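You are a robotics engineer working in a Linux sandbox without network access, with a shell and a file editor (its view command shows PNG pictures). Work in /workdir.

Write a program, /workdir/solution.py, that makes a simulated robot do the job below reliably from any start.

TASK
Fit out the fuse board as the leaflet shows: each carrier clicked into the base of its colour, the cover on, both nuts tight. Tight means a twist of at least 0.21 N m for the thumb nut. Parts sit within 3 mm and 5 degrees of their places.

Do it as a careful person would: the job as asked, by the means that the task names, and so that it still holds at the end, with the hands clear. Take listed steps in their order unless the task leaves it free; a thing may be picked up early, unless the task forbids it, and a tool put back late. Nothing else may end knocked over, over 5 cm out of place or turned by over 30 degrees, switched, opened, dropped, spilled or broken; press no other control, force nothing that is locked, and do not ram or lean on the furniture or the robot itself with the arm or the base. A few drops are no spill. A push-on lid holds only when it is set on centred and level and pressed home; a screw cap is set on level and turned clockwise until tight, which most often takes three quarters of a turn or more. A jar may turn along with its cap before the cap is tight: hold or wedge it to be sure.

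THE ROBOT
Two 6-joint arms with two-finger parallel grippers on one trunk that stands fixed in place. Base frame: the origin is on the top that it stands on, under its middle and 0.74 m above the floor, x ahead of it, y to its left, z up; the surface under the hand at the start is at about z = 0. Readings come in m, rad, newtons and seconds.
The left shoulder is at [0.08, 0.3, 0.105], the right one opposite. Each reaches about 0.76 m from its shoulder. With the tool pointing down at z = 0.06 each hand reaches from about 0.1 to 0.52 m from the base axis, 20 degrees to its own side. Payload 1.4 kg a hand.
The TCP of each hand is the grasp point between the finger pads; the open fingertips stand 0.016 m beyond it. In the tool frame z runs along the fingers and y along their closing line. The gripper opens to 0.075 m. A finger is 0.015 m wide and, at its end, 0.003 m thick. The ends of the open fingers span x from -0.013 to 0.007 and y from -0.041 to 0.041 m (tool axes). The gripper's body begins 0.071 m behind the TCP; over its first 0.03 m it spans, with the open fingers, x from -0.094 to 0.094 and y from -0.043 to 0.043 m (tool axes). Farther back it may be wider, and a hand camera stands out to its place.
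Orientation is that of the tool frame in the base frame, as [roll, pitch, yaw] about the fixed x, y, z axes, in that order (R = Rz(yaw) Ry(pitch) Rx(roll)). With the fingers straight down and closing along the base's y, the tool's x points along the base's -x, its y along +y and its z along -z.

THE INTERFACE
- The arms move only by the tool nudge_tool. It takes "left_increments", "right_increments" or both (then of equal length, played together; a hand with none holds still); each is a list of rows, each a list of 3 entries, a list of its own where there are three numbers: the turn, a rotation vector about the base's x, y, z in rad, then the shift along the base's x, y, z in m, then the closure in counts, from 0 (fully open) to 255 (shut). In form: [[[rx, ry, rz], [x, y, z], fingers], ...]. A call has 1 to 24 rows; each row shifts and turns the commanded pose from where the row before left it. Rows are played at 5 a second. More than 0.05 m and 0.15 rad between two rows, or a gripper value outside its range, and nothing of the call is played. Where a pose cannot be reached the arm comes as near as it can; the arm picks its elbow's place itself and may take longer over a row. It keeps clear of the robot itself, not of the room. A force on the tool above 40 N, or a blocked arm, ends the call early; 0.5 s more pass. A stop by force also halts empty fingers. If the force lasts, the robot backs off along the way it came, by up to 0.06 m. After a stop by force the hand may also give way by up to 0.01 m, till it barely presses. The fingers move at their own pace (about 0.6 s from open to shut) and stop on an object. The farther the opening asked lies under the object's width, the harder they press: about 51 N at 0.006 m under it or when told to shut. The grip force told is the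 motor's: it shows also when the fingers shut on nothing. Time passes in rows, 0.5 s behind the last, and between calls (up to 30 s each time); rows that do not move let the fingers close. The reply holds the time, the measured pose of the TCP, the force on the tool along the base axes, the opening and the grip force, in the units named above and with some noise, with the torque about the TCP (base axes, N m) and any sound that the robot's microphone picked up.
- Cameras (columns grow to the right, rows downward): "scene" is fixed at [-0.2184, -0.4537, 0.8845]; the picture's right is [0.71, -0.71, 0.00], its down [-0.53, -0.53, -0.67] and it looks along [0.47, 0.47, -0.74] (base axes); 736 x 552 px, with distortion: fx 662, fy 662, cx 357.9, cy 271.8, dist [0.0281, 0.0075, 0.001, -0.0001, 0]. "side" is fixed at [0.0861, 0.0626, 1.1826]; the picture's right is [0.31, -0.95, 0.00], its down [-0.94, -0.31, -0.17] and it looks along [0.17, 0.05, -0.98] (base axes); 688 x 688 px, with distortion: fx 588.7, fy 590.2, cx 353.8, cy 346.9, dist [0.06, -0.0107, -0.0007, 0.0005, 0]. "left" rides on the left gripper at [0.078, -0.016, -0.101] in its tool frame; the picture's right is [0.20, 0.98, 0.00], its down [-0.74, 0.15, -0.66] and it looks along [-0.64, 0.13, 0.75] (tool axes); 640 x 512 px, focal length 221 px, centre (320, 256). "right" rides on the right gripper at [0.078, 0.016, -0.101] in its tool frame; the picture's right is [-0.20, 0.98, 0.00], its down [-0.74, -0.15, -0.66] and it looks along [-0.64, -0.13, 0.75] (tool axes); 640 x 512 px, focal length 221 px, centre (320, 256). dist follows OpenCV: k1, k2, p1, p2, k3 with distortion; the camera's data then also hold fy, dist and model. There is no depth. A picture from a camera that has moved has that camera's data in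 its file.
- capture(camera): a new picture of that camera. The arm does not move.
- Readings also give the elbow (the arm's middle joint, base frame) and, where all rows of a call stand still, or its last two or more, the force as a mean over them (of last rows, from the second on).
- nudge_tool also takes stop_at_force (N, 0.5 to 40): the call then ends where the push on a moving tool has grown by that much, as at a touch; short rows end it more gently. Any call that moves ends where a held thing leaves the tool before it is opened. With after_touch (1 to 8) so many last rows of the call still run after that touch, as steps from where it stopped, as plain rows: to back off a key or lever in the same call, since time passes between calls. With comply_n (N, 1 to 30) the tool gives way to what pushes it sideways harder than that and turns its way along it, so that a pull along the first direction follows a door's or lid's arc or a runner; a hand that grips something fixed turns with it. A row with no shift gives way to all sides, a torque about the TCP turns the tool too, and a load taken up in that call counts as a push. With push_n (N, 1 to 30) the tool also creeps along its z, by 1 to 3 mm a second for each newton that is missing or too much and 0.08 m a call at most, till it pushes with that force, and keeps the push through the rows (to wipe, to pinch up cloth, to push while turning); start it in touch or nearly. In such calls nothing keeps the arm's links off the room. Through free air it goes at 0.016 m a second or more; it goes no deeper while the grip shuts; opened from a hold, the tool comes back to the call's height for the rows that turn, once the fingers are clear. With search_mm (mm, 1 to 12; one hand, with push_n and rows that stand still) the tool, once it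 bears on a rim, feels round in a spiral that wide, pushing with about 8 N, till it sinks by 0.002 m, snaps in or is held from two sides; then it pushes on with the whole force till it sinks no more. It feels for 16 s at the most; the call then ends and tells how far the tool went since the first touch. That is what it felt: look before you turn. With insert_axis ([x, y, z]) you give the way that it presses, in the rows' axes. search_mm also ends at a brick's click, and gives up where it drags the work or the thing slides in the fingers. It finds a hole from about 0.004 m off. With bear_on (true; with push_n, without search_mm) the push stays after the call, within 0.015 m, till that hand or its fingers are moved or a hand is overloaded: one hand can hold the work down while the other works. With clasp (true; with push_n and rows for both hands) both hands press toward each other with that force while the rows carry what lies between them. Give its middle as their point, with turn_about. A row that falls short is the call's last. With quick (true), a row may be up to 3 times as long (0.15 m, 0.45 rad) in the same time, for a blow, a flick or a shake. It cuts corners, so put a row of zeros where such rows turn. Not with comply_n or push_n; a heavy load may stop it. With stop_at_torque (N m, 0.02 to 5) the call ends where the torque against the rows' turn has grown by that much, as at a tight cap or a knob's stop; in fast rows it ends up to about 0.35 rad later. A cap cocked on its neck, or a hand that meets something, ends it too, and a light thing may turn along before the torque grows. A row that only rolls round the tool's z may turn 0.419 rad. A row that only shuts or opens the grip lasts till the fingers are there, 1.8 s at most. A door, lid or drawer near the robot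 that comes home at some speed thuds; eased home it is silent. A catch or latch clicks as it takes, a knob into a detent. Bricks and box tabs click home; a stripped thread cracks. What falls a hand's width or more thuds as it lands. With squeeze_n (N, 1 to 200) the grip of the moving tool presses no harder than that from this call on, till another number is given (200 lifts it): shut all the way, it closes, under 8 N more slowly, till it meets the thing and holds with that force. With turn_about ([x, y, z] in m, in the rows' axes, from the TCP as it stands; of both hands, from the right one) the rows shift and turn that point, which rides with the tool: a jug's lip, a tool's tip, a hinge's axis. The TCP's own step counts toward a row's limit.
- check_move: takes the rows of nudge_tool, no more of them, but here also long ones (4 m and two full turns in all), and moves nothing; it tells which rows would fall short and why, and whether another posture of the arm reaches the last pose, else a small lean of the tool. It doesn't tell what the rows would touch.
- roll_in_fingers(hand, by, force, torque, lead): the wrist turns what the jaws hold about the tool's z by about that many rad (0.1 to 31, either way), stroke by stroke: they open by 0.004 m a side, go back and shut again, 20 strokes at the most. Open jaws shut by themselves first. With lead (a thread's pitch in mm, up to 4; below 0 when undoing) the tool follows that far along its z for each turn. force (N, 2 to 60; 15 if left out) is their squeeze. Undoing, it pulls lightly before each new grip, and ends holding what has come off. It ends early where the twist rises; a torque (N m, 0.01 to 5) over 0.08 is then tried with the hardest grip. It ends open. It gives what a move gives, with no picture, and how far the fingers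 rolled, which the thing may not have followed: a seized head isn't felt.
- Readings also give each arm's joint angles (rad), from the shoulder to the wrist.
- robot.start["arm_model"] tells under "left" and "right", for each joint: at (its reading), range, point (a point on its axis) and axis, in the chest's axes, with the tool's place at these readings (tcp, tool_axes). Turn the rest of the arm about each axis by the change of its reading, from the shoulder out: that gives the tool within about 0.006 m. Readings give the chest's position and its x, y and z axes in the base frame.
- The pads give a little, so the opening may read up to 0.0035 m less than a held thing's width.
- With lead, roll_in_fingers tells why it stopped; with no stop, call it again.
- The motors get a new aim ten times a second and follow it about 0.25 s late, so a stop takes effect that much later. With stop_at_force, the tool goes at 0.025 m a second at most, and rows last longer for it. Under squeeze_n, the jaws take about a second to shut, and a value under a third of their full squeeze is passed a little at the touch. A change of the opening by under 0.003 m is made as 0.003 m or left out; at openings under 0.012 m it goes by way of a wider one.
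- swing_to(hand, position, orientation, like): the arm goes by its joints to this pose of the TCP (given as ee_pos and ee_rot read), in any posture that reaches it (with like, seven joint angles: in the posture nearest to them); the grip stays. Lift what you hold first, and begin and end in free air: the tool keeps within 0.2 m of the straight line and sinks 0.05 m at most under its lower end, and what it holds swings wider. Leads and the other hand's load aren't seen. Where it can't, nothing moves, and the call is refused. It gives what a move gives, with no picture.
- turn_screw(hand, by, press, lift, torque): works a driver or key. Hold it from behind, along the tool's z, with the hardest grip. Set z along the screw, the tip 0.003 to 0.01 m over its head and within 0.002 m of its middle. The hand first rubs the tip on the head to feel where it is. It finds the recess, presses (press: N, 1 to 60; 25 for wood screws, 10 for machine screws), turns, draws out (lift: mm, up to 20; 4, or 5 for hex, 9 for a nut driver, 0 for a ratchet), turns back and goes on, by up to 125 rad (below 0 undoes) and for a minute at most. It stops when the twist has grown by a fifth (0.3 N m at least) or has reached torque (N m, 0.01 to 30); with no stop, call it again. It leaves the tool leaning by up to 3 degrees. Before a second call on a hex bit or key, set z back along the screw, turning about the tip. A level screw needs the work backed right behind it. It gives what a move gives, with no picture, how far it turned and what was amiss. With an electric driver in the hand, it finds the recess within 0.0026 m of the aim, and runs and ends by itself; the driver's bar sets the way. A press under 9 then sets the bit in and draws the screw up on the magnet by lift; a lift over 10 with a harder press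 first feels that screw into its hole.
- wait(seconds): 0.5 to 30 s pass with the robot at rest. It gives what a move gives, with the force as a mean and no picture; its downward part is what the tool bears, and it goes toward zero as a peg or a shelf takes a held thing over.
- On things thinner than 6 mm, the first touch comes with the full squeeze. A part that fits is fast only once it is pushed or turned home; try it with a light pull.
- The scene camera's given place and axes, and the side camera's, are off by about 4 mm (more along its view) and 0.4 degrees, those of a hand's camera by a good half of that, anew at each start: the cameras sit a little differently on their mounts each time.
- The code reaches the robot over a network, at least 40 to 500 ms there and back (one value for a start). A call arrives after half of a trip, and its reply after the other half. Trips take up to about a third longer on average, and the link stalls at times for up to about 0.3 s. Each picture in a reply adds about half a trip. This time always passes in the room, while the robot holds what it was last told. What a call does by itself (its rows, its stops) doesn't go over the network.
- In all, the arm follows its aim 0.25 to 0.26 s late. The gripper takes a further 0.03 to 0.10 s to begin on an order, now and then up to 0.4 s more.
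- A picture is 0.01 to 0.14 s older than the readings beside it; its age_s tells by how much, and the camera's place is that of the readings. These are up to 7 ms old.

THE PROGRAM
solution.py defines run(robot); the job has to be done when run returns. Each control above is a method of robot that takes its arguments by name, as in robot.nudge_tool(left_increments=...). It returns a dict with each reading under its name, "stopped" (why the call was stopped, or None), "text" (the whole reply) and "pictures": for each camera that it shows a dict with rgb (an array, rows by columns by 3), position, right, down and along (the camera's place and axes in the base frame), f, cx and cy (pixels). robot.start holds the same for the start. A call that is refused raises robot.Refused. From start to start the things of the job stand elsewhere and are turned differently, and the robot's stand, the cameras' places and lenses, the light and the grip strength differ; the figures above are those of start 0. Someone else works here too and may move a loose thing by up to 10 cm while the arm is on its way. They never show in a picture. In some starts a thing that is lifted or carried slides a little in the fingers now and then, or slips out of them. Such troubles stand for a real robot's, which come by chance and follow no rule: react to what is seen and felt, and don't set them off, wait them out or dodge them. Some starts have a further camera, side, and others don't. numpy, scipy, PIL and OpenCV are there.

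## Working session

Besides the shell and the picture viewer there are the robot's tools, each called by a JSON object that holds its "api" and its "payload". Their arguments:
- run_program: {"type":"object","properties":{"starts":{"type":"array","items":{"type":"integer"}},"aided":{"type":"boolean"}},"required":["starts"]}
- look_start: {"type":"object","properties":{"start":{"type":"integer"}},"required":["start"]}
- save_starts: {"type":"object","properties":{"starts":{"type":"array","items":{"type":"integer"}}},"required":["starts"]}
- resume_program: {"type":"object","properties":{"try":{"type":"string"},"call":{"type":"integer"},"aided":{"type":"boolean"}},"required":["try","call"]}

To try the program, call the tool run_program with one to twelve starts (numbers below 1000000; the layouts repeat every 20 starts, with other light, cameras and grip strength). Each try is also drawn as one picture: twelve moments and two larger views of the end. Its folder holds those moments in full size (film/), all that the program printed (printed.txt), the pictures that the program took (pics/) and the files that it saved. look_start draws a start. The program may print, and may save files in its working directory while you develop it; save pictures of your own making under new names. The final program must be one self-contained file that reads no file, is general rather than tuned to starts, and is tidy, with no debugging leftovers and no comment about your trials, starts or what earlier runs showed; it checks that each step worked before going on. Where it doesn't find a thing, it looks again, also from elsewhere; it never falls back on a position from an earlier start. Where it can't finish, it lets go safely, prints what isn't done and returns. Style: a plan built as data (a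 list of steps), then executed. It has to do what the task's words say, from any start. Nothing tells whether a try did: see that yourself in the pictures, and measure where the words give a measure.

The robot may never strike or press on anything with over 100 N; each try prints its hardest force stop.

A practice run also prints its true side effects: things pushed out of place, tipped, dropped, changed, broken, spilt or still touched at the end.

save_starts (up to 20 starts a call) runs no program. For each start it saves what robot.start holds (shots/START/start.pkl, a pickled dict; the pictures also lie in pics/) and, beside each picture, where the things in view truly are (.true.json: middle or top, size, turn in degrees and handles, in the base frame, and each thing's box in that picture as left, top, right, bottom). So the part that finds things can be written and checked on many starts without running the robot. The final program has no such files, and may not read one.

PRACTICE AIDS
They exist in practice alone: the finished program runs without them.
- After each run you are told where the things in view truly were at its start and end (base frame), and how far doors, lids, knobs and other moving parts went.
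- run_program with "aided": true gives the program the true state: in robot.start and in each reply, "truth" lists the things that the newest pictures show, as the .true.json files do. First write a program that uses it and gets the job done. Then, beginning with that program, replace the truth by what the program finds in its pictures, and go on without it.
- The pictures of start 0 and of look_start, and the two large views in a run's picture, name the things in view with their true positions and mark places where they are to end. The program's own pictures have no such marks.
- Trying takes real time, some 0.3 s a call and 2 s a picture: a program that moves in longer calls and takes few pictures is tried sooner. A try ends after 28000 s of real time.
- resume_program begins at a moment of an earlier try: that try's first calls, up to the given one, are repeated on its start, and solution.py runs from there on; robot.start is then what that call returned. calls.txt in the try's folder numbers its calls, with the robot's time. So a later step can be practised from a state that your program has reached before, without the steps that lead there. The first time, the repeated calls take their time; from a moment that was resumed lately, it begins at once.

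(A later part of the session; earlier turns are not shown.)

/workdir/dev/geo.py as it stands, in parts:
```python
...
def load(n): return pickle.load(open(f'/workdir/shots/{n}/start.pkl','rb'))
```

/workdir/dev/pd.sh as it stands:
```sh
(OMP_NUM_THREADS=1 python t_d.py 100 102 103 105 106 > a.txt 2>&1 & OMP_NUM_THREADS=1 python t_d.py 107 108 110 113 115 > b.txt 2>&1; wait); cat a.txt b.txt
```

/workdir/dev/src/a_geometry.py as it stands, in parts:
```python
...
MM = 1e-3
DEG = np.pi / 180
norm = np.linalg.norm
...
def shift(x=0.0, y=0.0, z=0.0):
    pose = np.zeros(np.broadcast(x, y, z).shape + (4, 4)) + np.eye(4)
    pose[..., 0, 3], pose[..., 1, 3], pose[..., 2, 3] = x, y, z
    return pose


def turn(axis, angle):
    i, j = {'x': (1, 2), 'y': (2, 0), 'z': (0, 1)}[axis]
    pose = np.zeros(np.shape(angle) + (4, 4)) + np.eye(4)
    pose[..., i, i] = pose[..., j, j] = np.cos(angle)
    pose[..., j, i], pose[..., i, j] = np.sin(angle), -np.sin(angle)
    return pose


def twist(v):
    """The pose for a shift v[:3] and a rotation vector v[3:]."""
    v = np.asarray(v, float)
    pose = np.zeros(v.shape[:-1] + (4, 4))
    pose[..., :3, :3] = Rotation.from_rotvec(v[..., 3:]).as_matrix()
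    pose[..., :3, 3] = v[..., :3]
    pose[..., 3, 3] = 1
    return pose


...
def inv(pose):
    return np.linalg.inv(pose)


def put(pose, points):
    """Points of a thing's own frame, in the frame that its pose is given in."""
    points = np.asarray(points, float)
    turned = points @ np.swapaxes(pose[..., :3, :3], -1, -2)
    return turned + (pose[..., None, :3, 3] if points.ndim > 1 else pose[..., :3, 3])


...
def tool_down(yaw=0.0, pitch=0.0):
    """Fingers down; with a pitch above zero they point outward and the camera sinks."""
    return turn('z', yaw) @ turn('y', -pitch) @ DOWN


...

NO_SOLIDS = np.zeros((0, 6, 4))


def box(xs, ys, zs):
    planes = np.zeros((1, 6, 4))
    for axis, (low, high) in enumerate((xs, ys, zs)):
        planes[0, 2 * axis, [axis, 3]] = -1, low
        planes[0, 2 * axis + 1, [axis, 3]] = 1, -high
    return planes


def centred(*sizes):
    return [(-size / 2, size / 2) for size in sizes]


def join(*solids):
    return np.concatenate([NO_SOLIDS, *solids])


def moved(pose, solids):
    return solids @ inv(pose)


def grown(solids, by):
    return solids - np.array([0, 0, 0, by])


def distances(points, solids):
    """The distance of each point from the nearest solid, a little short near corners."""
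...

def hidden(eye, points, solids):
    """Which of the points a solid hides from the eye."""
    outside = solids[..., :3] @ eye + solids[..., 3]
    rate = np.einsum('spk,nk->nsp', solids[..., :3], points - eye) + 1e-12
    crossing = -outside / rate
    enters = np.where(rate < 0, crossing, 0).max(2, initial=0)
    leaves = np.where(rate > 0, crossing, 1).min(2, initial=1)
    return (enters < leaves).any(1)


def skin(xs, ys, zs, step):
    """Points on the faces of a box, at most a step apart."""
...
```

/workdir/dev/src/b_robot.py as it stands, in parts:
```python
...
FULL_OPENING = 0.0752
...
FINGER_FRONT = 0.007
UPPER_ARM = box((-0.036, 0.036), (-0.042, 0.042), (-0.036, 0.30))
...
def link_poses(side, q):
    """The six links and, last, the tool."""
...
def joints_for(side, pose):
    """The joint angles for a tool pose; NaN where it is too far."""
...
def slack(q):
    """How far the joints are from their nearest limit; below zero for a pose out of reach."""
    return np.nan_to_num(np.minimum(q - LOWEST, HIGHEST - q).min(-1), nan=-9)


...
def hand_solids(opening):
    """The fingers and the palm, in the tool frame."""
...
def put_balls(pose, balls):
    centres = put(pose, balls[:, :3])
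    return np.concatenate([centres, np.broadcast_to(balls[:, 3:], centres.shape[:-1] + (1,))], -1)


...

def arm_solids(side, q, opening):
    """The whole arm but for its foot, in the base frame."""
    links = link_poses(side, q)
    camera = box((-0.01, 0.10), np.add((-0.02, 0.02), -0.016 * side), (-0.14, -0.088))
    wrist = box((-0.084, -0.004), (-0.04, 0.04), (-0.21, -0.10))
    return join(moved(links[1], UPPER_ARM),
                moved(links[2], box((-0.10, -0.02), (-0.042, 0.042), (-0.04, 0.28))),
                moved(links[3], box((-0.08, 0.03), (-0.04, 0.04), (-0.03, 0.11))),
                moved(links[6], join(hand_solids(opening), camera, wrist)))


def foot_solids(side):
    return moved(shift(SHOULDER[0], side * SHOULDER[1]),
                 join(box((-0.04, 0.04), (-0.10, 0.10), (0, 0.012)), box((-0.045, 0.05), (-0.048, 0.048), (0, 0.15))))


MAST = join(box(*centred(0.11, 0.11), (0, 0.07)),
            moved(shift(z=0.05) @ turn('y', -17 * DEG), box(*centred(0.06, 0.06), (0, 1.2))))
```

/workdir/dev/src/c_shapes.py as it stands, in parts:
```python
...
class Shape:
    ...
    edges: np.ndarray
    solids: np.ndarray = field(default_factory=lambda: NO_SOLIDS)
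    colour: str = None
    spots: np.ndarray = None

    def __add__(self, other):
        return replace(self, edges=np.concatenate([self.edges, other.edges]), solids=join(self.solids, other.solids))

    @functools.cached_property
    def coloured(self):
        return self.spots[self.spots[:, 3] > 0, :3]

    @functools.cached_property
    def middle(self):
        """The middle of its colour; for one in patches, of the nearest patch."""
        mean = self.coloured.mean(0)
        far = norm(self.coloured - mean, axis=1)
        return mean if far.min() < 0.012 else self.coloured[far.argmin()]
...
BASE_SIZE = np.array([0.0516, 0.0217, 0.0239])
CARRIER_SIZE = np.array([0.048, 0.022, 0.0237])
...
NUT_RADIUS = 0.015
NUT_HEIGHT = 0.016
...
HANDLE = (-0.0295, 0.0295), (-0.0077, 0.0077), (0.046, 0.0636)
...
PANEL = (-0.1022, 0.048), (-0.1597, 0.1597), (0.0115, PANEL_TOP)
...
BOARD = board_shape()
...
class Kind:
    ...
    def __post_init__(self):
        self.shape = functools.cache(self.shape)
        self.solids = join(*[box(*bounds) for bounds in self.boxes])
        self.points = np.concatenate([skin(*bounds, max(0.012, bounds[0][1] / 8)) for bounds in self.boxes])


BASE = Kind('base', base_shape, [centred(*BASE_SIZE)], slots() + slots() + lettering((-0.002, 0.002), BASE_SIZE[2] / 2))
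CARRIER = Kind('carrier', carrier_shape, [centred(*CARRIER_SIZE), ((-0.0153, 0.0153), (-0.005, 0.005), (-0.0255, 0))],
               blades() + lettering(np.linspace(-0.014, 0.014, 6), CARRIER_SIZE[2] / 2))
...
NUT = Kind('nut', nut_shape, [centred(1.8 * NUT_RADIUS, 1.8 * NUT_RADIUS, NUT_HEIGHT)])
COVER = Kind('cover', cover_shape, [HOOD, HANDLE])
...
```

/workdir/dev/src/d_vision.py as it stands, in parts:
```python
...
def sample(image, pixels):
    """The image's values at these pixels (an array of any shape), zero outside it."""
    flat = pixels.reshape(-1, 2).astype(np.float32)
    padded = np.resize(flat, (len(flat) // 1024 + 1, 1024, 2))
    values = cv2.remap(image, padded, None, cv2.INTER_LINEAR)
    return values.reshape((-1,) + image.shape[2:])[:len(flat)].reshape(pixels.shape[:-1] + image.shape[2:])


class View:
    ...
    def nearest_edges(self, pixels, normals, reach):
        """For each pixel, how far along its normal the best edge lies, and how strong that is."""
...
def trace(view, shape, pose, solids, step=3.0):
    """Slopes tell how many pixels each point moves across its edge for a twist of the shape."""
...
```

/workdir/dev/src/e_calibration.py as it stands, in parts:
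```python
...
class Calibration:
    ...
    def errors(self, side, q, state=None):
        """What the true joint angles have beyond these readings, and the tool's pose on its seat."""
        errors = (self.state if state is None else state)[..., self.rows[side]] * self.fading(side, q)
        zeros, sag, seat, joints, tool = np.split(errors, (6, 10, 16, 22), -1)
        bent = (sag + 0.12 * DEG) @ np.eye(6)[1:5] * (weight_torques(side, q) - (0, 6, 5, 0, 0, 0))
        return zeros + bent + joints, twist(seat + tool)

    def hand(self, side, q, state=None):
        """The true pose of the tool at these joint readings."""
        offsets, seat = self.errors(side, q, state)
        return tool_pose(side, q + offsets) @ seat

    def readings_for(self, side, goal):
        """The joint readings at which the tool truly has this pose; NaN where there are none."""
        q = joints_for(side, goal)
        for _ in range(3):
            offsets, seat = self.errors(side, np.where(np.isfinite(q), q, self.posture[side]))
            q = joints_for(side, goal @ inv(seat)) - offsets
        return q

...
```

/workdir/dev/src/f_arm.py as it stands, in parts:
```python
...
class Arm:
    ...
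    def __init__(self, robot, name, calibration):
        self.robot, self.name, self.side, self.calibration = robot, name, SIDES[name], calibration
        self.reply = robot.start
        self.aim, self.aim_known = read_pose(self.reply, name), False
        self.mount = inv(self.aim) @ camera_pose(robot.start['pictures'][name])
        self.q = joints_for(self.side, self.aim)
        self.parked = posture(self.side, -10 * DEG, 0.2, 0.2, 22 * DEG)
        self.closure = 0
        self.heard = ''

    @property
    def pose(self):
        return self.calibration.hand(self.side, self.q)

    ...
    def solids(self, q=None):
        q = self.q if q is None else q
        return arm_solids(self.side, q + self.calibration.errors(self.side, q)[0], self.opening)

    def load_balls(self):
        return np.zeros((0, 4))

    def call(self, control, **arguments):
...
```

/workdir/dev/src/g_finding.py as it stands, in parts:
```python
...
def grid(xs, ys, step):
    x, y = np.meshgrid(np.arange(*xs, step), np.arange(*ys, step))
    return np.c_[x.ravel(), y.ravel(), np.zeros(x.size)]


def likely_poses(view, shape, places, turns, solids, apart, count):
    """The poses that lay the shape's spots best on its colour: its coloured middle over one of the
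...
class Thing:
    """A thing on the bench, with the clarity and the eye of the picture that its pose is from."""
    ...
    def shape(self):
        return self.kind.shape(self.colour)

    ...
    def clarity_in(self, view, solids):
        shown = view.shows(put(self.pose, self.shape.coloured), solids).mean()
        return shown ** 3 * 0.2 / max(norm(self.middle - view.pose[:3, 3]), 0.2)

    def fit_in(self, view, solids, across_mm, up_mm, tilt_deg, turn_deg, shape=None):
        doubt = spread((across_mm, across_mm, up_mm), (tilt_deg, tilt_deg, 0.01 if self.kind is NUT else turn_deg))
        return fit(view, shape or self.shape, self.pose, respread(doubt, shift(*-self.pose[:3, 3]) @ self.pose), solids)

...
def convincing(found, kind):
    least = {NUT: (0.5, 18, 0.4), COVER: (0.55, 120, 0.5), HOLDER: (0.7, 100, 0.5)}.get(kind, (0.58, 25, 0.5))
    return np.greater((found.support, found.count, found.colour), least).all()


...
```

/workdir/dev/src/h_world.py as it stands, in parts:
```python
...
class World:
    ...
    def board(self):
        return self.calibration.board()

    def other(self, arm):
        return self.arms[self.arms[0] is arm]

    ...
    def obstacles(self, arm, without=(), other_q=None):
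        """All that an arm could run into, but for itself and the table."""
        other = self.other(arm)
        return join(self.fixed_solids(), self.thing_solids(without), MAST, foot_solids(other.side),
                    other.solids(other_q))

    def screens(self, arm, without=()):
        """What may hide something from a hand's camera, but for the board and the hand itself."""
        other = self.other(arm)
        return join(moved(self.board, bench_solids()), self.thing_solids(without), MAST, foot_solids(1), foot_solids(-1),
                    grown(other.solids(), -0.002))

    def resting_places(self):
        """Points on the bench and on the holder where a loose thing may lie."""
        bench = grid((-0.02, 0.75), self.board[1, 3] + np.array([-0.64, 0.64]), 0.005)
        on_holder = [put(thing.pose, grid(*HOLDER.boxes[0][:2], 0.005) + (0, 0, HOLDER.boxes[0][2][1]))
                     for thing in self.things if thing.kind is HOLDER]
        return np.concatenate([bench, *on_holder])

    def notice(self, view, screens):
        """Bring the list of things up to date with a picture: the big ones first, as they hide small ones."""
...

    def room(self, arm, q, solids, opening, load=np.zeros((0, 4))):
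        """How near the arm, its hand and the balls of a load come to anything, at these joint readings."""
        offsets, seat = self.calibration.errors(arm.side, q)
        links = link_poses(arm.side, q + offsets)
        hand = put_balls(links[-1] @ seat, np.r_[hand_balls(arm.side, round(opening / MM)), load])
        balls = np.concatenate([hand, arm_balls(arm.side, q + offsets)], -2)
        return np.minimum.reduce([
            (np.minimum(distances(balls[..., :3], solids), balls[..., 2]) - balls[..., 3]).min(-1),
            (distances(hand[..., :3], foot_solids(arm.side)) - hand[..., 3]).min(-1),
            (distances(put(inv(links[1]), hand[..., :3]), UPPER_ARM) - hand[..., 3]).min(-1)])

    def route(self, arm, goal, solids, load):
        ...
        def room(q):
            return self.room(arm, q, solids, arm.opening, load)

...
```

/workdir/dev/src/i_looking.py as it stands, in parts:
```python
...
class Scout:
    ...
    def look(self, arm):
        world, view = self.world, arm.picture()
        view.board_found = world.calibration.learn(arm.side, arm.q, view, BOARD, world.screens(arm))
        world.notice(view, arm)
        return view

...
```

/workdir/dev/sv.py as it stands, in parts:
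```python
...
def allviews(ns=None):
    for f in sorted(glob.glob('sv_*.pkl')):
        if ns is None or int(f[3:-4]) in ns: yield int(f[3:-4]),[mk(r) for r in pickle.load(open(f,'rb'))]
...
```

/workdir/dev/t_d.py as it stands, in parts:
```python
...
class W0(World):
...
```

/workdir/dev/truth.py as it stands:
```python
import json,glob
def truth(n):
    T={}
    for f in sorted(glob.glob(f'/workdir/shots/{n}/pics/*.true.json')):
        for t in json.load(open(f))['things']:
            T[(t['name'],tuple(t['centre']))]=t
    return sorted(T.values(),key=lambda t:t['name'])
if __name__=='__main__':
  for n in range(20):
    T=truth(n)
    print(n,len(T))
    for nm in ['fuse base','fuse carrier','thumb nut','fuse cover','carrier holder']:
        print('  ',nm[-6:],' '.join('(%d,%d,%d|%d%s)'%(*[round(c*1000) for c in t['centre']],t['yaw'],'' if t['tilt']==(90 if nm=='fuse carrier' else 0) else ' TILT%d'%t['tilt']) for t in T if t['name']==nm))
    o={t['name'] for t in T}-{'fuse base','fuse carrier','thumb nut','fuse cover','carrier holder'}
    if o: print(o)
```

```bash
cd /workdir/dev && cp -r src src_ctx3 && python - <<'E'
import re
def sub(f,a,b,n=1):
    s=open('src/'+f).read(); assert a in s,(f,a); open('src/'+f,'w').write(s.replace(a,b,n))
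sub('h_world.py',"""        bench = grid((-0.02, 0.75), self.board[1, 3] + np.array([-0.64, 0.64]), 0.005)
""","""        bench = grid((-0.02, 0.75), self.board[1, 3] + np.array([-0.64, 0.64]), 0.005)
        bench = bench[distances(put(inv(self.board), bench), box(*PANEL[:2], (-1, 1))) > 0]
""")
E
python -c "import scipy,numpy,cv2,sys;print(scipy.__version__,numpy.__version__,cv2.__version__,sys.version)"; sh pd.sh; python - <<'E'
import sys; sys.path.insert(0,'/workdir/dev')
import truth as TR
for n in range(20):
    for t in TR.truth(n):
        if t['name']=='fuse carrier' and t['tilt']!=90 or t['name'] in('fuse base','thumb nut') and (t['tilt']!=0 or t['centre'][2]>.013): print(n,t)
    print(n,[(t['centre'][:2],t['yaw']) for t in TR.truth(n) if t['name']=='fuse cover'],end=' ')
E
```

```text
1.16.1 2.3.5 4.12.0 3.13.15 (main, Aug  5 2026, 12:25:43) [GCC 15.3.0]
17s 100 err mm [3.4 8.3] deg [0.8 2.1] weak black base 4
18s 102 err mm [ 2.5 15.1] deg [0.6 3.4] MISS fuse carrier [ 0.268 -0.535]
19s 103 err mm [2.8 8.3] deg [0.8 2.2] KIND blue base at [ 0.348 -0.279] lead 12
22s 105 err mm [2.8 8.5] deg [1.3 4.4] weak white base 2
20s 106 err mm [3.4 9.4] deg [0.6 2.1] weak white carrier 4
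19s 107 err mm [1.6 5.9] deg [0.5 3.3] MISS fuse carrier [ 0.563 -0.269]; MISS fuse carrier [ 0.45  -0.289]; MISS fuse carrier [ 0.527 -0.402]
19s 108 err mm [ 3.1 15.5] deg [0.9 2.1] 
17s 110 err mm [ 2.  13.6] deg [ 0.8 59.4] TOP green carrier at [ 0.338 -0.388] lead 26; MISS thumb nut [ 0.641 -0.227]
17s 113 err mm [ 2.2 14.4] deg [ 0.9 13.7] TOP white carrier at [ 0.444 -0.311] lead 8
19s 115 err mm [2.2 8.7] deg [0.7 3.5] weak white carrier 4
0 [([0.346, 0.507], 164.0)] 1 [([0.34, 0.53], 162.0)] 2 [([0.305, 0.279], -3.0)] 3 {'name': 'fuse carrier', 'centre': [0.348, -0.279, 0.019], 'size': [0.022, 0.048, 0.037], 'yaw': 177.0, 'tilt': 0, 'foot_top_z': [0.0, 0.037], 'box': [449, 310, 477, 327]}
3 [([0.358, 0.285], 3.0)] 4 [([0.132, 0.473], 8.0)] 5 {'name': 'fuse carrier', 'centre': [0.391, -0.19, 0.015], 'size': [0.022, 0.048, 0.037], 'yaw': -92.0, 'tilt': 105, 'foot_top_z': [-0.001, 0.03], 'box': [454, 342, 479, 367]}
5 [([0.277, 0.429], -176.0)] 6 {'name': 'fuse carrier', 'centre': [0.549, -0.247, 0.014], 'size': [0.022, 0.048, 0.037], 'yaw': -96.0, 'tilt': 101, 'foot_top_z': [-0.001, 0.028], 'box': [471, 255, 483, 261]}
6 [([0.395, 0.32], 0.0)] 7 {'name': 'fuse carrier', 'centre': [0.45, -0.289, 0.026], 'size': [0.022, 0.048, 0.037], 'yaw': -21.0, 'tilt': 0, 'foot_top_z': [0.007, 0.044], 'box': [520, 222, 553, 242]}
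7 [([0.47, 0.304], -87.0)] 8 [([0.36, 0.542], -36.0)] 9 [([0.38, 0.44], 179.0)] 10 [([0.397, 0.369], -1.0)] 11 [([0.408, 0.381], 1.0)] 12 [([0.306, 0.512], -21.0)] 13 [([0.315, 0.266], -4.0)] 14 [([0.345, 0.515], -54.0)] 15 [([0.207, 0.112], 171.0)] 16 [([0.397, 0.219], -3.0)] 17 [([0.416, 0.318], 0.0)] 18 [([0.381, 0.4], 175.0)] 19 [([0.278, 0.319], 38.0)] 
```

```bash
cd /workdir/dev && cat > t_v.py <<'E'
exec(open('t_d.py').read())
for n in map(int,sys.argv[1:]):
  vs=dict(allviews([n]))[n]; W=W0(n)
  for i,v in enumerate(vs):
    if v.tag not in('lock','survey'): continue
    b=list(W.things); W.notice(v,v.screens); f=lambda t:'%s(%d,%d,%d)'%(t,*t.pose[:3,3]*1e3)
    print(i,int(v.ok),'+',[f(t) for t in W.things if t not in b],'-',[f(t) for t in b if t not in W.things])
E
OMP_NUM_THREADS=1 python t_v.py 107 102 | grep -v '+ \[\] - \[\]' | cut -c1-330
```

```text
0 1 + ['white carrier(259,-221,6)', 'black carrier(209,-355,9)', 'nut(298,-368,9)', 'green base(452,-292,27)', 'red carrier(386,-80,4)', 'holder(411,-353,-1)'] - []
1 1 + ['nut(582,185,7)', 'blue carrier(536,-404,8)', 'yellow carrier(570,-274,8)'] - []
4 1 + ['black base(368,97,13)'] - []
5 1 + ['yellow base(561,161,10)'] - []
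6 0 + ['nut(365,-479,8)'] - []
12 1 + ['green base(191,-56,14)', 'white base(339,-10,11)', 'cover(487,-413,17)'] - ['green base(450,-292,29)', 'yellow carrier(570,-271,7)', 'blue carrier(536,-402,6)']
13 1 + ['yellow carrier(567,-273,8)'] - ['yellow base(561,161,10)']
14 0 + ['red base(357,249,12)', 'blue base(122,180,16)'] - []
15 0 + [] - ['nut(574,180,7)']
17 1 + [] - ['yellow carrier(567,-273,8)']
20 1 + ['white carrier(520,240,11)', 'white carrier(519,376,11)'] - []
21 1 + ['yellow base(560,161,11)'] - ['white carrier(520,240,11)', 'white carrier(519,376,11)']
0 1 + ['nut(205,-206,8)', 'red carrier(239,-137,5)', 'red base(278,-56,16)'] - []
1 1 + ['nut(355,-453,9)', 'yellow carrier(350,-533,8)', 'holder(325,-335,-1)'] - []
2 1 + ['green carrier(176,-74,20)', 'green base(251,2,17)'] - ['holder(325,-335,-1)']
3 1 + ['black base(362,172,13)', 'yellow base(181,155,15)'] - []
6 0 + ['white carrier(278,-547,7)', 'blue carrier(199,-483,6)'] - []
8 0 + ['cover(255,-531,4)'] - ['white carrier(277,-547,7)']
10 1 + ['holder(325,-335,0)'] - []
11 1 + ['black carrier(167,-279,6)'] - []
14 1 + ['blue base(97,13,11)'] - []
16 1 + ['white base(236,332,10)'] - []
23 0 + ['white base(301,416,20)'] - []
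24 0 + [] - ['white base(236,332,10)']
```

```bash
cd /workdir/dev && cat > t_v.py <<'E'
exec(open('t_d.py').read())
for n,vs in allviews([int(a) for a in sys.argv[1:]]):
  W=W0(n); c=[t for t in TR.truth(n%20) if t['name']=='fuse cover'][0]; out=[]
  for i,v in enumerate(vs):
    S=join(v.screens,moved(W.board,BOARD.solids)); pl=W.resting_places(); pl=pl[norm(pl-v.pose[:3,3],axis=1)<.6]
    for r,p in likely_poses(v,COVER.shape('cream'),pl,turn('z',np.arange(0,180,10)*DEG),S,.025,4):
        t=Thing(COVER,'cream',p)
        if r>.38 and t.clarity_in(v,S)>.25:
            f=t.fit_in(v,S,4,1.8,.7,6); true=norm(f.pose[:2,3]-c['centre'][:2])<.025
            if f.support>.42 and f.count>100:
                e=trace(v,COVER.shape('cream'),f.pose,S); o,st=v.nearest_edges(e.pixels,e.normals,1.5); g=np.clip(st/.25,0,1)*np.exp(-o**2); h=e.edge<12
                al=sample(v.edge_map,e.pixels); nx,ny=e.normals.T; m=(al*np.c_[nx*nx,2*nx*ny,ny*ny]).sum(1); m2=al[:,0]+al[:,2]-m
                out.append('%s%d s%.2f c%.2f n%d h%.2f d%.2f'%('T' if true else 'F',i,f.support,f.colour,f.count,g[h].mean() if h.any() else 0,(m-m2)[~h].mean()))
  print(n,' | '.join(out))
E
(OMP_NUM_THREADS=1 python t_v.py 100 102 103 105 106 > a.txt 2>&1 & OMP_NUM_THREADS=1 python t_v.py 107 108 110 113 115 > b.txt 2>&1; wait); cat a.txt b.txt | tr '|' '\n' | sed 's/^[0-9]* //' | sed 's/^ //' | sort -k1.1,1.1 -k2,2 | awk '{printf "%s; ", $0}'
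```

```text
F1 s0.42 c0.87 n106 h0.42 d0.27 ; F2 s0.42 c0.78 n179 h0.53 d0.25 ; F24 s0.42 c0.65 n174 h0.58 d0.19 ; F24 s0.42 c0.77 n168 h0.48 d0.10 ; F27 s0.42 c0.70 n182 h0.39 d0.06; F27 s0.42 c0.74 n228 h0.49 d0.57 ; F28 s0.42 c0.64 n128 h0.27 d0.22; F28 s0.42 c0.72 n171 h0.26 d0.29 ; F19 s0.43 c0.69 n137 h0.43 d0.28 ; F20 s0.43 c0.71 n140 h0.48 d0.28 ; F21 s0.43 c0.75 n114 h0.48 d0.21 ; F22 s0.43 c0.71 n223 h0.36 d0.18 ; F22 s0.43 c0.75 n114 h0.47 d0.20 ; F28 s0.43 c0.68 n118 h0.27 d0.40; F7 s0.43 c0.60 n128 h0.55 d0.33 ; F8 s0.43 c0.73 n217 h0.50 d0.23 ; F8 s0.43 c0.82 n190 h0.58 d0.18 ; F8 s0.43 c0.95 n221 h0.42 d0.13 ; F10 s0.44 c0.60 n143 h0.41 d0.34 ; F12 s0.44 c0.78 n140 h0.48 d0.14 ; F13 s0.44 c0.75 n162 h0.45 d0.22 ; F14 s0.44 c0.58 n214 h0.66 d0.35 ; F18 s0.44 c0.72 n124 h0.54 d0.27 ; F19 s0.44 c0.75 n188 h0.46 d0.25 ; F20 s0.44 c0.74 n185 h0.48 d0.24 ; F20 s0.44 c0.85 n189 h0.66 d0.24 ; F21 s0.44 c0.77 n169 h0.54 d0.28 ; F23 s0.44 c0.74 n104 h0.40 d0.21 ; F27 s0.44 c0.77 n148 h0.43 d0.09; F27 s0.44 c0.82 n281 h0.32 d0.35; F28 s0.44 c0.68 n167 h0.39 d0.18 ; F29 s0.44 c0.31 n115 h0.35 d0.27; F3 s0.44 c0.75 n124 h0.52 d0.11 ; F4 s0.44 c0.73 n116 h0.56 d0.25 ; F4 s0.44 c0.83 n140 h0.42 d0.22 ; F7 s0.44 c0.55 n188 h0.38 d0.16 ; F8 s0.44 c0.71 n195 h0.56 d0.26 ; F8 s0.44 c0.79 n206 h0.35 d0.29 ; F11 s0.45 c0.75 n148 h0.53 d0.19 ; F12 s0.45 c0.68 n137 h0.47 d0.29 ; F15 s0.45 c0.76 n172 h0.49 d0.24 ; F20 s0.45 c0.75 n138 h0.31 d0.30 ; F21 s0.45 c0.71 n120 h0.50 d0.27 ; F21 s0.45 c0.71 n170 h0.31 d0.31 ; F22 s0.45 c0.74 n124 h0.35 d0.25 ; F23 s0.45 c0.63 n112 h0.59 d0.13 ; F27 s0.45 c0.70 n116 h0.45 d0.18; F5 s0.45 c0.85 n178 h0.55 d0.05 ; F7 s0.45 c0.64 n187 h0.32 d0.34 ; F8 s0.45 c0.74 n196 h0.57 d0.19 ; F9 s0.45 c0.70 n119 h0.44 d0.22 ; F9 s0.45 c0.70 n156 h0.43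 d0.27 ; F9 s0.45 c0.75 n193 h0.54 d0.25 ; F11 s0.46 c0.71 n195 h0.47 d0.22 ; F11 s0.46 c0.78 n143 h0.51 d0.17 ; F13 s0.46 c0.60 n170 h0.33 d0.23 ; F13 s0.46 c0.89 n153 h0.64 d0.16 ; F17 s0.46 c0.63 n204 h0.49 d0.41 ; F18 s0.46 c0.77 n116 h0.51 d0.15 ; F20 s0.46 c0.84 n103 h0.55 d0.24 ; F25 s0.46 c0.65 n167 h0.50 d0.25 ; F7 s0.46 c0.63 n181 h0.53 d0.25 ; F8 s0.46 c0.82 n196 h0.36 d0.29 ; F9 s0.46 c0.67 n208 h0.55 d0.20 ; F10 s0.47 c0.89 n190 h0.37 d0.36 ; F11 s0.47 c0.74 n178 h0.62 d0.24 ; F11 s0.47 c0.79 n181 h0.51 d0.19 ; F11 s0.47 c0.81 n165 h0.40 d0.29 ; F16 s0.47 c0.59 n178 h0.61 d0.35 ; F16 s0.47 c0.73 n175 h0.49 d0.29 ; F19 s0.47 c0.71 n241 h0.57 d0.19 ; F2 s0.47 c0.77 n176 h0.53 d0.28 ; F21 s0.47 c0.41 n136 h0.53 d0.30 ; F21 s0.47 c0.68 n197 h0.32 d0.22 ; F28 s0.47 c0.90 n186 h0.61 d0.33 ; F7 s0.47 c0.62 n150 h0.65 d0.19 ; F7 s0.47 c0.73 n165 h0.76 d0.17 ; F9 s0.47 c0.79 n208 h0.53 d0.21 ; F1 s0.48 c0.90 n177 h0.64 d0.10 ; F14 s0.48 c0.73 n136 h0.46 d0.33 ; F21 s0.48 c0.65 n159 h0.51 d0.21 ; F21 s0.48 c0.65 n167 h0.58 d0.24 ; F25 s0.48 c0.51 n165 h0.31 d0.30 ; F4 s0.48 c0.81 n153 h0.49 d0.13 ; F9 s0.48 c0.73 n158 h0.69 d0.22 ; F9 s0.48 c0.84 n154 h0.46 d0.34 ; F1 s0.49 c0.70 n125 h0.50 d0.22 ; F10 s0.49 c0.77 n196 h0.63 d0.25 ; F10 s0.49 c0.81 n177 h0.51 d0.20 ; F11 s0.49 c0.26 n126 h0.64 d0.24 ; F17 s0.49 c0.72 n114 h0.54 d0.27 ; F21 s0.49 c0.76 n114 h0.29 d0.48 ; F24 s0.49 c0.72 n176 h0.39 d0.28 ; F24 s0.49 c0.73 n209 h0.65 d0.14 ; F5 s0.49 c0.85 n138 h0.66 d0.25 ; F8 s0.49 c0.79 n207 h0.43 d0.29 ; F8 s0.49 c0.81 n175 h0.45 d0.31 ; F14 s0.50 c0.45 n143 h0.63 d0.28 ; F15 s0.50 c0.65 n123 h0.58 d0.19 ; F17 s0.50 c0.72 n164 h0.62 d0.33 ; F19 s0.50 c0.57 n113 h0.40 d0.21 ; F21 s0.50 c0.70 n230 h0.32 d0.52 ; F24 s0.50 c0.63 n156 h0.33 d0.30 ; F27 s0.50 c0.70 n130 h0.37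 d0.27 ; F6 s0.50 c0.73 n161 h0.40 d0.25 ; F7 s0.50 c0.69 n169 h0.42 d0.24 ; F7 s0.50 c0.76 n200 h0.75 d0.18 ; F7 s0.50 c0.78 n157 h0.46 d0.27 ; F20 s0.51 c0.91 n180 h0.24 d0.43 ; F22 s0.51 c0.65 n261 h0.29 d0.42 ; F25 s0.51 c0.63 n185 h0.36 d0.29 ; F6 s0.51 c0.65 n105 h0.30 d0.34 ; F7 s0.51 c0.74 n160 h0.35 d0.29 ; F9 s0.51 c0.73 n171 h0.51 d0.24 ; F18 s0.52 c0.68 n187 h0.68 d0.53 ; F1 s0.53 c0.40 n176 h0.67 d0.20 ; F12 s0.53 c0.61 n120 h0.60 d0.45 ; F19 s0.53 c0.69 n196 h0.61 d0.53 ; F13 s0.54 c0.57 n131 h0.63 d0.52 ; F15 s0.54 c0.69 n179 h0.39 d0.52 ; F20 s0.54 c0.66 n217 h0.44 d0.48 ; F9 s0.54 c0.81 n251 h0.32 d0.36 ; F16 s0.55 c0.68 n135 h0.66 d0.30 ; F17 s0.56 c0.67 n135 h0.68 d0.26 ; F19 s0.56 c0.72 n131 h0.63 d0.25 ; F21 s0.56 c0.86 n230 h0.27 d0.39 ; F17 s0.58 c0.79 n189 h0.59 d0.37 ; F8 s0.59 c0.74 n266 h0.42 d0.45 ; F12 s0.60 c0.69 n142 h0.64 d0.32 ; F16 s0.61 c0.73 n168 h0.55 d0.41 ; F19 s0.64 c0.70 n170 h0.52 d0.64 ; F18 s0.65 c0.65 n180 h0.51 d0.62 ; F19 s0.65 c0.63 n182 h0.49 d0.63 ; F20 s0.65 c0.70 n164 h0.57 d0.64 ; F18 s0.66 c0.72 n159 h0.57 d0.66 ; F26 s0.79 c0.92 n265 h0.83 d0.56 ; F27 s0.82 c0.99 n278 h0.80 d0.67; T16 s0.52 c0.72 n179 h0.83 d0.51 ; T15 s0.53 c0.71 n179 h0.87 d0.49 ; T15 s0.54 c0.74 n188 h0.70 d0.51 ; T18 s0.62 c0.91 n217 h0.53 d0.47 ; T19 s0.62 c0.94 n215 h0.71 d0.69 ; T25 s0.62 c0.64 n216 h0.49 d0.57 ; T18 s0.65 c0.96 n207 h0.84 d0.67 ; T22 s0.65 c0.90 n347 h0.64 d0.69 ; T18 s0.66 c0.88 n296 h0.70 d0.65 ; T20 s0.67 c0.84 n323 h0.45 d0.55 ; T24 s0.67 c0.86 n144 h0.54 d0.76 ; T24 s0.67 c0.88 n213 h0.76 d0.77 ; T17 s0.68 c0.93 n324 h0.71 d0.62 ; T25 s0.68 c0.98 n154 h0.56 d0.78 ; T26 s0.68 c0.88 n338 h0.82 d0.69 ; T27 s0.68 c0.90 n264 h0.85 d0.70 ; T27 s0.68 c0.93 n337 h0.75 d0.67 ; T26 s0.69 c0.94 n366 h0.82 d0.73 ; T20 s0.70 c0.91 n323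 h0.66 d0.57 ; T21 s0.70 c0.91 n324 h0.69 d0.58 ; T21 s0.70 c0.99 n290 h0.82 d0.63 ; T26 s0.70 c0.90 n333 h0.66 d0.77 ; T27 s0.70 c0.92 n283 h0.83 d0.73 ; T23 s0.71 c1.00 n207 h0.78 d0.75 ; T26 s0.72 c0.94 n278 h0.76 d0.65 ; T23 s0.73 c0.63 n164 h0.67 d0.70 ; T24 s0.73 c1.00 n184 h0.74 d0.75 ; T25 s0.73 c0.86 n242 h0.64 d0.64 ; T27 s0.73 c0.95 n238 h0.80 d0.70 ; T23 s0.74 c0.72 n320 h0.54 d0.72 ; T19 s0.75 c0.84 n225 h0.82 d0.67 ; T22 s0.75 c0.97 n261 h0.76 d0.69 ; T19 s0.76 c0.88 n210 h0.52 d0.68 ; T26 s0.77 c0.89 n333 h0.82 d0.78 ; T17 s0.78 c1.00 n136 h0.67 d0.76 ; T23 s0.78 c0.92 n195 h0.76 d0.72 ; T27 s0.78 c0.94 n245 h0.85 d0.68; T27 s0.78 c0.95 n327 h0.78 d0.75; T24 s0.79 c0.90 n304 h0.59 d0.72 ; T26 s0.79 c1.00 n298 h0.67 d0.74 ; T21 s0.80 c0.87 n292 h0.82 d0.79 ; T20 s0.81 c0.94 n232 h0.77 d0.79 ; T23 s0.81 c0.70 n238 h0.65 d0.83 ; T24 s0.81 c0.99 n244 h0.77 d0.74 ; T22 s0.82 c0.82 n343 h0.65 d0.77 ; T22 s0.82 c0.90 n252 h0.78 d0.68 ; T24 s0.82 c0.92 n176 h0.66 d0.75 ; T26 s0.82 c0.96 n417 h0.66 d0.75 ; T22 s0.83 c0.88 n313 h0.69 d0.65 ; T22 s0.83 c0.92 n265 h0.64 d0.66 ; T27 s0.83 c0.96 n244 h0.86 d0.70 ; T21 s0.84 c0.70 n251 h0.82 d0.79 ; T22 s0.84 c0.87 n277 h0.79 d0.65 ; T23 s0.84 c0.95 n223 h0.87 d0.80 ; T26 s0.84 c0.92 n365 h0.69 d0.87 ; T26 s0.84 c0.98 n383 h0.88 d0.78 ; T25 s0.85 c0.91 n191 h0.63 d0.80 ; T27 s0.87 c0.83 n315 h0.69 d0.83 ; T21 s0.89 c0.83 n319 h0.68 d0.84 ; T23 s0.90 c0.96 n195 h0.83 d0.84 ; T21 s0.91 c0.99 n169 h0.85 d0.78 ; T21 s0.92 c0.97 n171 h0.85 d0.85 ; T22 s0.93 c0.97 n172 h0.86 d0.85 ; 
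```

```bash
cd /workdir/dev && cat > ed.py <<'E'
def sub(f,a,b,n=1):
    import glob
    f=glob.glob('/workdir/dev/src/'+f+'*')[0]; s=open(f).read(); assert a in s,(f,a); open(f,'w').write(s.replace(a,b,n))
E
python - <<'E'
from ed import sub
sub('g_',"COVER: (0.55, 120, 0.5)","COVER: (0.62, 120, 0.78)")
# arm: load
sub('f_',"""        self.closure = 0
        self.heard = ''
""","""        self.closure = 0
        self.load, self.hold = None, None
        self.heard = ''
""")
sub('f_',"""        return arm_solids(self.side, q + self.calibration.errors(self.side, q)[0], self.opening)

    def load_balls(self):
        return np.zeros((0, 4))
""","""        offsets, seat = self.calibration.errors(self.side, q)
        return arm_solids(self.side, q + offsets, self.opening, seat)

    def load_balls(self):
        return self.load.kind.balls(self.hold) if self.load else NO_BALLS
""")
sub('b_','''def arm_solids(side, q, opening):
    """The whole arm but for its foot, in the base frame."""
    links = link_poses(side, q)
    camera = box((-0.01, 0.10), np.add((-0.02, 0.02), -0.016 * side), (-0.14, -0.088))
    wrist = box((-0.084, -0.004), (-0.04, 0.04), (-0.21, -0.10))
    return join(moved(links[1], UPPER_ARM),
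                moved(links[2], box((-0.10, -0.02), (-0.042, 0.042), (-0.04, 0.28))),
                moved(links[3], box((-0.08, 0.03), (-0.04, 0.04), (-0.03, 0.11))),
                moved(links[6], join(hand_solids(opening), camera, wrist)))
''','''def arm_solids(side, q, opening, seat):
    """The whole arm but for its foot, in the base frame."""
    links = link_poses(side, q)
    return join(moved(links[1], UPPER_ARM),
                moved(links[2], box((-0.10, -0.02), (-0.042, 0.042), (-0.04, 0.28))),
                moved(links[3], box((-0.08, 0.03), (-0.04, 0.04), (-0.03, 0.11))),
                moved(links[6] @ seat, join(hand_solids(opening), wrist_solids(side))))
''')
sub('b_','''@functools.cache
def hand_balls''','''def wrist_solids(side):
    """The camera and the wrist, in the tool frame."""
    return join(box((-0.01, 0.10), np.add((-0.02, 0.02), -0.016 * side), (-0.14, -0.088)),
                box((-0.084, -0.004), (-0.04, 0.04), (-0.21, -0.10)))


@functools.cache
def hand_balls''')
sub('a_',"NO_SOLIDS = np.zeros((0, 6, 4))\n","NO_SOLIDS = np.zeros((0, 6, 4))\nNO_BALLS = np.zeros((0, 4))\n")
sub('a_',"""def hidden(eye""",'''def clearance(balls, solids):
    """How near a set of balls (x, y, z, radius) comes to the solids."""
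    return (distances(balls[..., :3], solids) - balls[..., 3]).min(-1)


def hidden(eye''')
sub('a_',"""    v = np.asarray(v, float)
    pose = np.zeros(v.shape[:-1] + (4, 4))
    pose[..., :3, :3] = Rotation.from_rotvec(v[..., 3:]).as_matrix()
    pose[..., :3, 3] = v[..., :3]
    pose[..., 3, 3] = 1
    return pose
""","""    v = np.asarray(v, float)
    pose = shift(*np.moveaxis(v[..., :3], -1, 0))
    pose[..., :3, :3] = Rotation.from_rotvec(v[..., 3:].reshape(-1, 3)).as_matrix().reshape(v.shape[:-1] + (3, 3))
    return pose
""")
sub('a_','''def turn(axis, angle):''','''def along(vector):
    return shift(*np.moveaxis(vector, -1, 0))


def turn(axis, angle):''')
sub('a_',"pose = shift(*np.moveaxis(v[..., :3], -1, 0))","pose = along(v[..., :3])")
sub('h_',"""load=np.zeros((0, 4))):""","""load=NO_BALLS):""")
sub('h_',"""        return np.minimum.reduce([
            (np.minimum(distances(balls[..., :3], solids), balls[..., 2]) - balls[..., 3]).min(-1),
            (distances(hand[..., :3], foot_solids(arm.side)) - hand[..., 3]).min(-1),
            (distances(put(inv(links[1]), hand[..., :3]), UPPER_ARM) - hand[..., 3]).min(-1)])
""","""        return np.minimum.reduce([clearance(balls, join(solids, TABLE)), clearance(hand, foot_solids(arm.side)),
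                                  clearance(put_balls(inv(links[1]), hand), UPPER_ARM)])
""")
sub('b_',"""    centres = put(pose, balls[:, :3])
    return np.concatenate([centres, np.broadcast_to(balls[:, 3:], centres.shape[:-1] + (1,))], -1)
""","""    centres = put(pose, balls[..., :3])
    return np.concatenate([centres, np.broadcast_to(balls[..., 3:], centres.shape[:-1] + (1,))], -1)
""")
sub('b_',"MAST = join(","TABLE = box(*centred(4, 4), (-1, 0))\nMAST = join(")
sub('c_',"""        self.points = np.concatenate([skin(*bounds, max(0.012, bounds[0][1] / 8)) for bounds in self.boxes])
""","""        self.points = np.concatenate([skin(*bounds, max(0.012, bounds[0][1] / 8)) for bounds in self.boxes])

    def balls(self, pose):
        return np.c_[put(pose, self.points), np.zeros(len(self.points))]
""")
sub('i_',"""        world.notice(view, arm)
""","""        world.notice(view, world.screens(arm, without=world.things))
""")
E
cat > src/j_planning.py <<'E'


# ---------------------------------------------------------------------------- choosing grips

@dataclass(eq=False)
class Grip:
    """A way to hold a thing, in the thing's frame: the tool's pose over one of its faces."""
    face: np.ndarray
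    pitch: float
    tool: np.ndarray
    width: float

    @property
    def up(self):
        return self.face[:3, 2]


def grips_over(face, top, depth, width):
    """Grips at all pitches. A face has z outward and y along the closing line; the fingertips reach so deep under its top."""
    for pitch in np.arange(-36, 61, 6) * DEG:
        tool = tool_down(0, pitch)
        pad, *tips = put(tool, [(0, 0, 0.012), (-FINGER_FRONT, 0, 0.016), (FINGER_FRONT, 0, 0.016)])
        yield Grip(face, pitch, face @ shift(-pad[0], 0, top - depth - min(tip[2] for tip in tips)) @ tool, width)


def block_grips(size, depth_from_top):
    for face in twist(np.c_[np.zeros((24, 3)), Rotation.create_group('O').as_rotvec()]).round():
        if face[2, 1] == 0:
            _, width, height = abs(size @ face[:3, :3])
            yield from grips_over(face, height / 2, depth_from_top if face[2, 2] == 1 else 0.0175, width)


HALF_TURNS = turn('z', np.array([0, np.pi]))
ALL_ROUND = turn('z', np.arange(0, 360, 15) * DEG)
GRIPS = {
    BASE: list(block_grips(BASE_SIZE, 0.012)),
    CARRIER: list(block_grips(CARRIER_SIZE, 0.0175)),
    NUT: [grip for face in ALL_ROUND for grip in grips_over(face, NUT_HEIGHT / 2, 0.0125, 2 * NUT_RADIUS)],
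    COVER: [grip for face in HALF_TURNS @ turn('z', np.pi / 2) for grip in grips_over(face, HANDLE[2][1], 0.014, 2 * HANDLE[0][1])],
}


@dataclass
class Pick:
    """How to take a thing, and how easy that is: 1 with room and reach to spare, 0 with none."""
    ease: float
    arm: Arm = None
    grip: Grip = None
    opening: float = None
    then: object = None


@dataclass
class HandOver:
    """Where the other hand takes the thing over."""
    pose: np.ndarray
    pick: Pick


@dataclass
class PutDown:
    """Where the thing is laid, to be taken anew."""
    pose: np.ndarray


def way_in(tool, up, rises=(0.005, 0.017, 0.03, 0.03, 0.025), backs=(0, 0, 0, 0.02, 0.05)):
    """The tool's poses on its way to a grip, from just short of it out to where the hand first looks."""
    return along(np.multiply.outer(rises, up).swapaxes(0, -2)) @ tool[..., None, :, :] @ shift(z=-np.array(backs))


class Planner:
    """Finds how a thing can get to its place: in one grip, by way of the other hand, or laid down on the way."""
    SPARE_ROOM = 0.008
    SPARE_SLACK = 0.2
    GOOD = 0.55

    def __init__(self, world, thing, step, mishaps):
        self.world, self.thing, self.step, self.mishaps = world, thing, step, mishaps
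        self.grips = GRIPS[thing.kind]
        self.solids = {arm: world.obstacles(arm, [thing], world.other(arm).parked) for arm in world.arms}
        self.onward = functools.cache(self.onward)
        self.finals = {arm: self.final_grips(arm) for arm in world.arms}

    def reach(self, arm, paths):
        """The readings along paths of tool poses, and how easily the arm reaches them."""
        q = self.world.calibration.readings_for(arm.side, paths)
        return q, np.minimum(slack(q).min(-1) / self.SPARE_SLACK, 1)

    def space(self, arm, q, opening, load=NO_BALLS, solids=None):
        solids = self.solids[arm] if solids is None else solids
        return min(self.world.room(arm, q, solids, opening, load).min() / self.SPARE_ROOM, 1)

    def opening_for(self, arm, q, grip, solids=None):
        """The best opening for taking a thing along these readings, after its ease."""
        openings = np.minimum(grip.width + np.array([0.022, 0.016, 0.011]), FULL_OPENING)
        return max((min(self.space(arm, q, opening, solids=solids), (opening - grip.width) / 0.016) + opening, opening)
                   for opening in openings)

    def final_grips(self, arm):
        """The grips in which this arm can fit the thing, with their ease."""
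        finals = {}
        for grip in self.grips:
            if grip.face[2, 2] == 1 and (self.thing.kind is COVER or grip.face[1, 1] > 0.99):
                places = self.world.board @ self.step.place @ self.step.turns
                q, reach = self.reach(arm, self.step.way_in(places @ grip.tool))
                ease = max([min(reach[k], self.space(arm, q[k], grip.width + 0.006)) for k in np.flatnonzero(reach > 0)],
                           default=0)
                if ease > 0.1:
                    finals[grip.pitch] = ease - 0.4 * abs(grip.pitch - 20 * DEG)
        return finals

    def onward(self, arm, grip):
        """How easily the thing gets to its place from this grip, and the hand-over that it takes for that."""
        if grip.face[2, 2] == 1 and (not self.thing.is_block or grip.face[1, 1] != 0):
            return self.finals[arm].get(grip.pitch, 0), None
        if not self.thing.is_block or grip.face[0, 1] == 0 or grip.face[2, 2] == 1:
            return 0, None
        taker, best = self.world.other(arm), (0, None)
        finals = [(self.onward(taker, final)[0], final) for final in self.grips if final.face[2, 2] == 1 and final.face[1, 1]]
        for ease, final in sorted(finals, key=lambda offer: -offer[0])[:6]:
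            if ease > best[0] + 0.1:
                meeting_ease, meeting = self.meeting(arm, grip, taker, final)
                best = max(best, (min(ease, meeting_ease), meeting), key=lambda offer: offer[0])
        return best

    def meeting(self, giver, given, taker, taken):
        """The best place in the air for one hand to take the thing from the other."""
        world, opening = self.world, taken.width + 0.022
        coming = way_in(taken.tool, taken.up)
        leaving = given.tool @ shift(z=-np.array([0, 0.015, 0.03]))
        taker_hand = moved(taken.tool, join(hand_solids(opening), wrist_solids(taker.side)))
        giver_hand = moved(given.tool, join(hand_solids(given.width + 0.01), wrist_solids(giver.side)))
        apart = min(clearance(put_balls(coming, hand_balls(taker.side, round(opening / MM))), giver_hand).min(),
                    clearance(put_balls(leaving, hand_balls(giver.side, round(given.width / MM))), taker_hand).min())
        best, random, count = (0, None), np.random.default_rng(0), 3000
        if apart < 0.002:
            return best
        spots = along(random.uniform((0.2, -0.15, 0.07), (0.42, 0.15, 0.25), (count, 3)))
        yaw, pitch, roll = random.uniform((-40, -30, -60), (130, 80, 60), (count, 3)).T * DEG
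        poses = spots @ tool_down(-taker.side * yaw, pitch) @ turn('x', roll) @ inv(taken.tool)
        merit = np.minimum(slack(joints_for(giver.side, poses @ given.tool)), slack(joints_for(taker.side, poses @ taken.tool)))
        merit = np.minimum(merit / (1.5 * self.SPARE_SLACK), 1) - poses[:, 2, 3]
        for pose in poses[np.argsort(-merit)[:12]]:
            (giving, reach), (taking, reach_too) = self.reach(giver, pose @ leaving), self.reach(taker, pose @ coming)
            ease = min(reach, reach_too, apart / self.SPARE_ROOM)
            if ease > best[0] + 0.05:
                giver_arm = giver.solids(giving[0])[:3]
                ease = min(ease, self.space(giver, giving, opening, solids=grown(self.solids[giver][:-14], 0.02)),
                           self.space(taker, taking, opening, solids=grown(join(self.solids[taker][:-14], giver_arm), 0.02)))
                if ease > best[0]:
                    best = ease, HandOver(pose, Pick(ease, taker, taken, opening))
        return best

    def picks(self, pose, arm):
        """The grips in which an arm reaches the thing at this pose, with their readings and a bound on their ease."""
        grips = [grip for grip in self.grips if pose[2, :3] @ grip.up > 0.6]
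        q, reach = self.reach(arm, pose @ way_in(np.array([grip.tool for grip in grips]), np.array([grip.up for grip in grips])))
        return [(reach[k] - self.mishaps(arm, grips[k]), arm, grips[k], q[k]) for k in np.flatnonzero(reach > 0)]

    def best_pick(self, pose, onward):
        """The easiest way to take the thing from this pose and to go on with it."""
        best = Pick(0)
        offers = [offer for arm in self.world.arms for offer in self.picks(pose, arm)]
        for reach, arm, grip, q in sorted(offers, key=lambda offer: 0.2 * abs(offer[2].pitch - 10 * DEG) - offer[0]):
            if reach > best.ease + 0.05:
                rest, then = onward(arm, grip)
                if rest > best.ease + 0.05:
                    space, opening = self.opening_for(arm, q, grip)
                    ease = min(reach, space - self.mishaps(arm, grip), rest)
                    if ease > best.ease:
                        best = Pick(ease, arm, grip, opening, then)
        return best
E
grep -n "def way_in" -A3 src/j_planning.py | head -3
```

```text
66:def way_in(tool, up, rises=(0.005, 0.017, 0.03, 0.03, 0.025), backs=(0, 0, 0, 0.02, 0.05)):
67-    """The tool's poses on its way to a grip, from just short of it out to where the hand first looks."""
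68-    return along(np.multiply.outer(rises, up).swapaxes(0, -2)) @ tool[..., None, :, :] @ shift(z=-np.array(backs))
```

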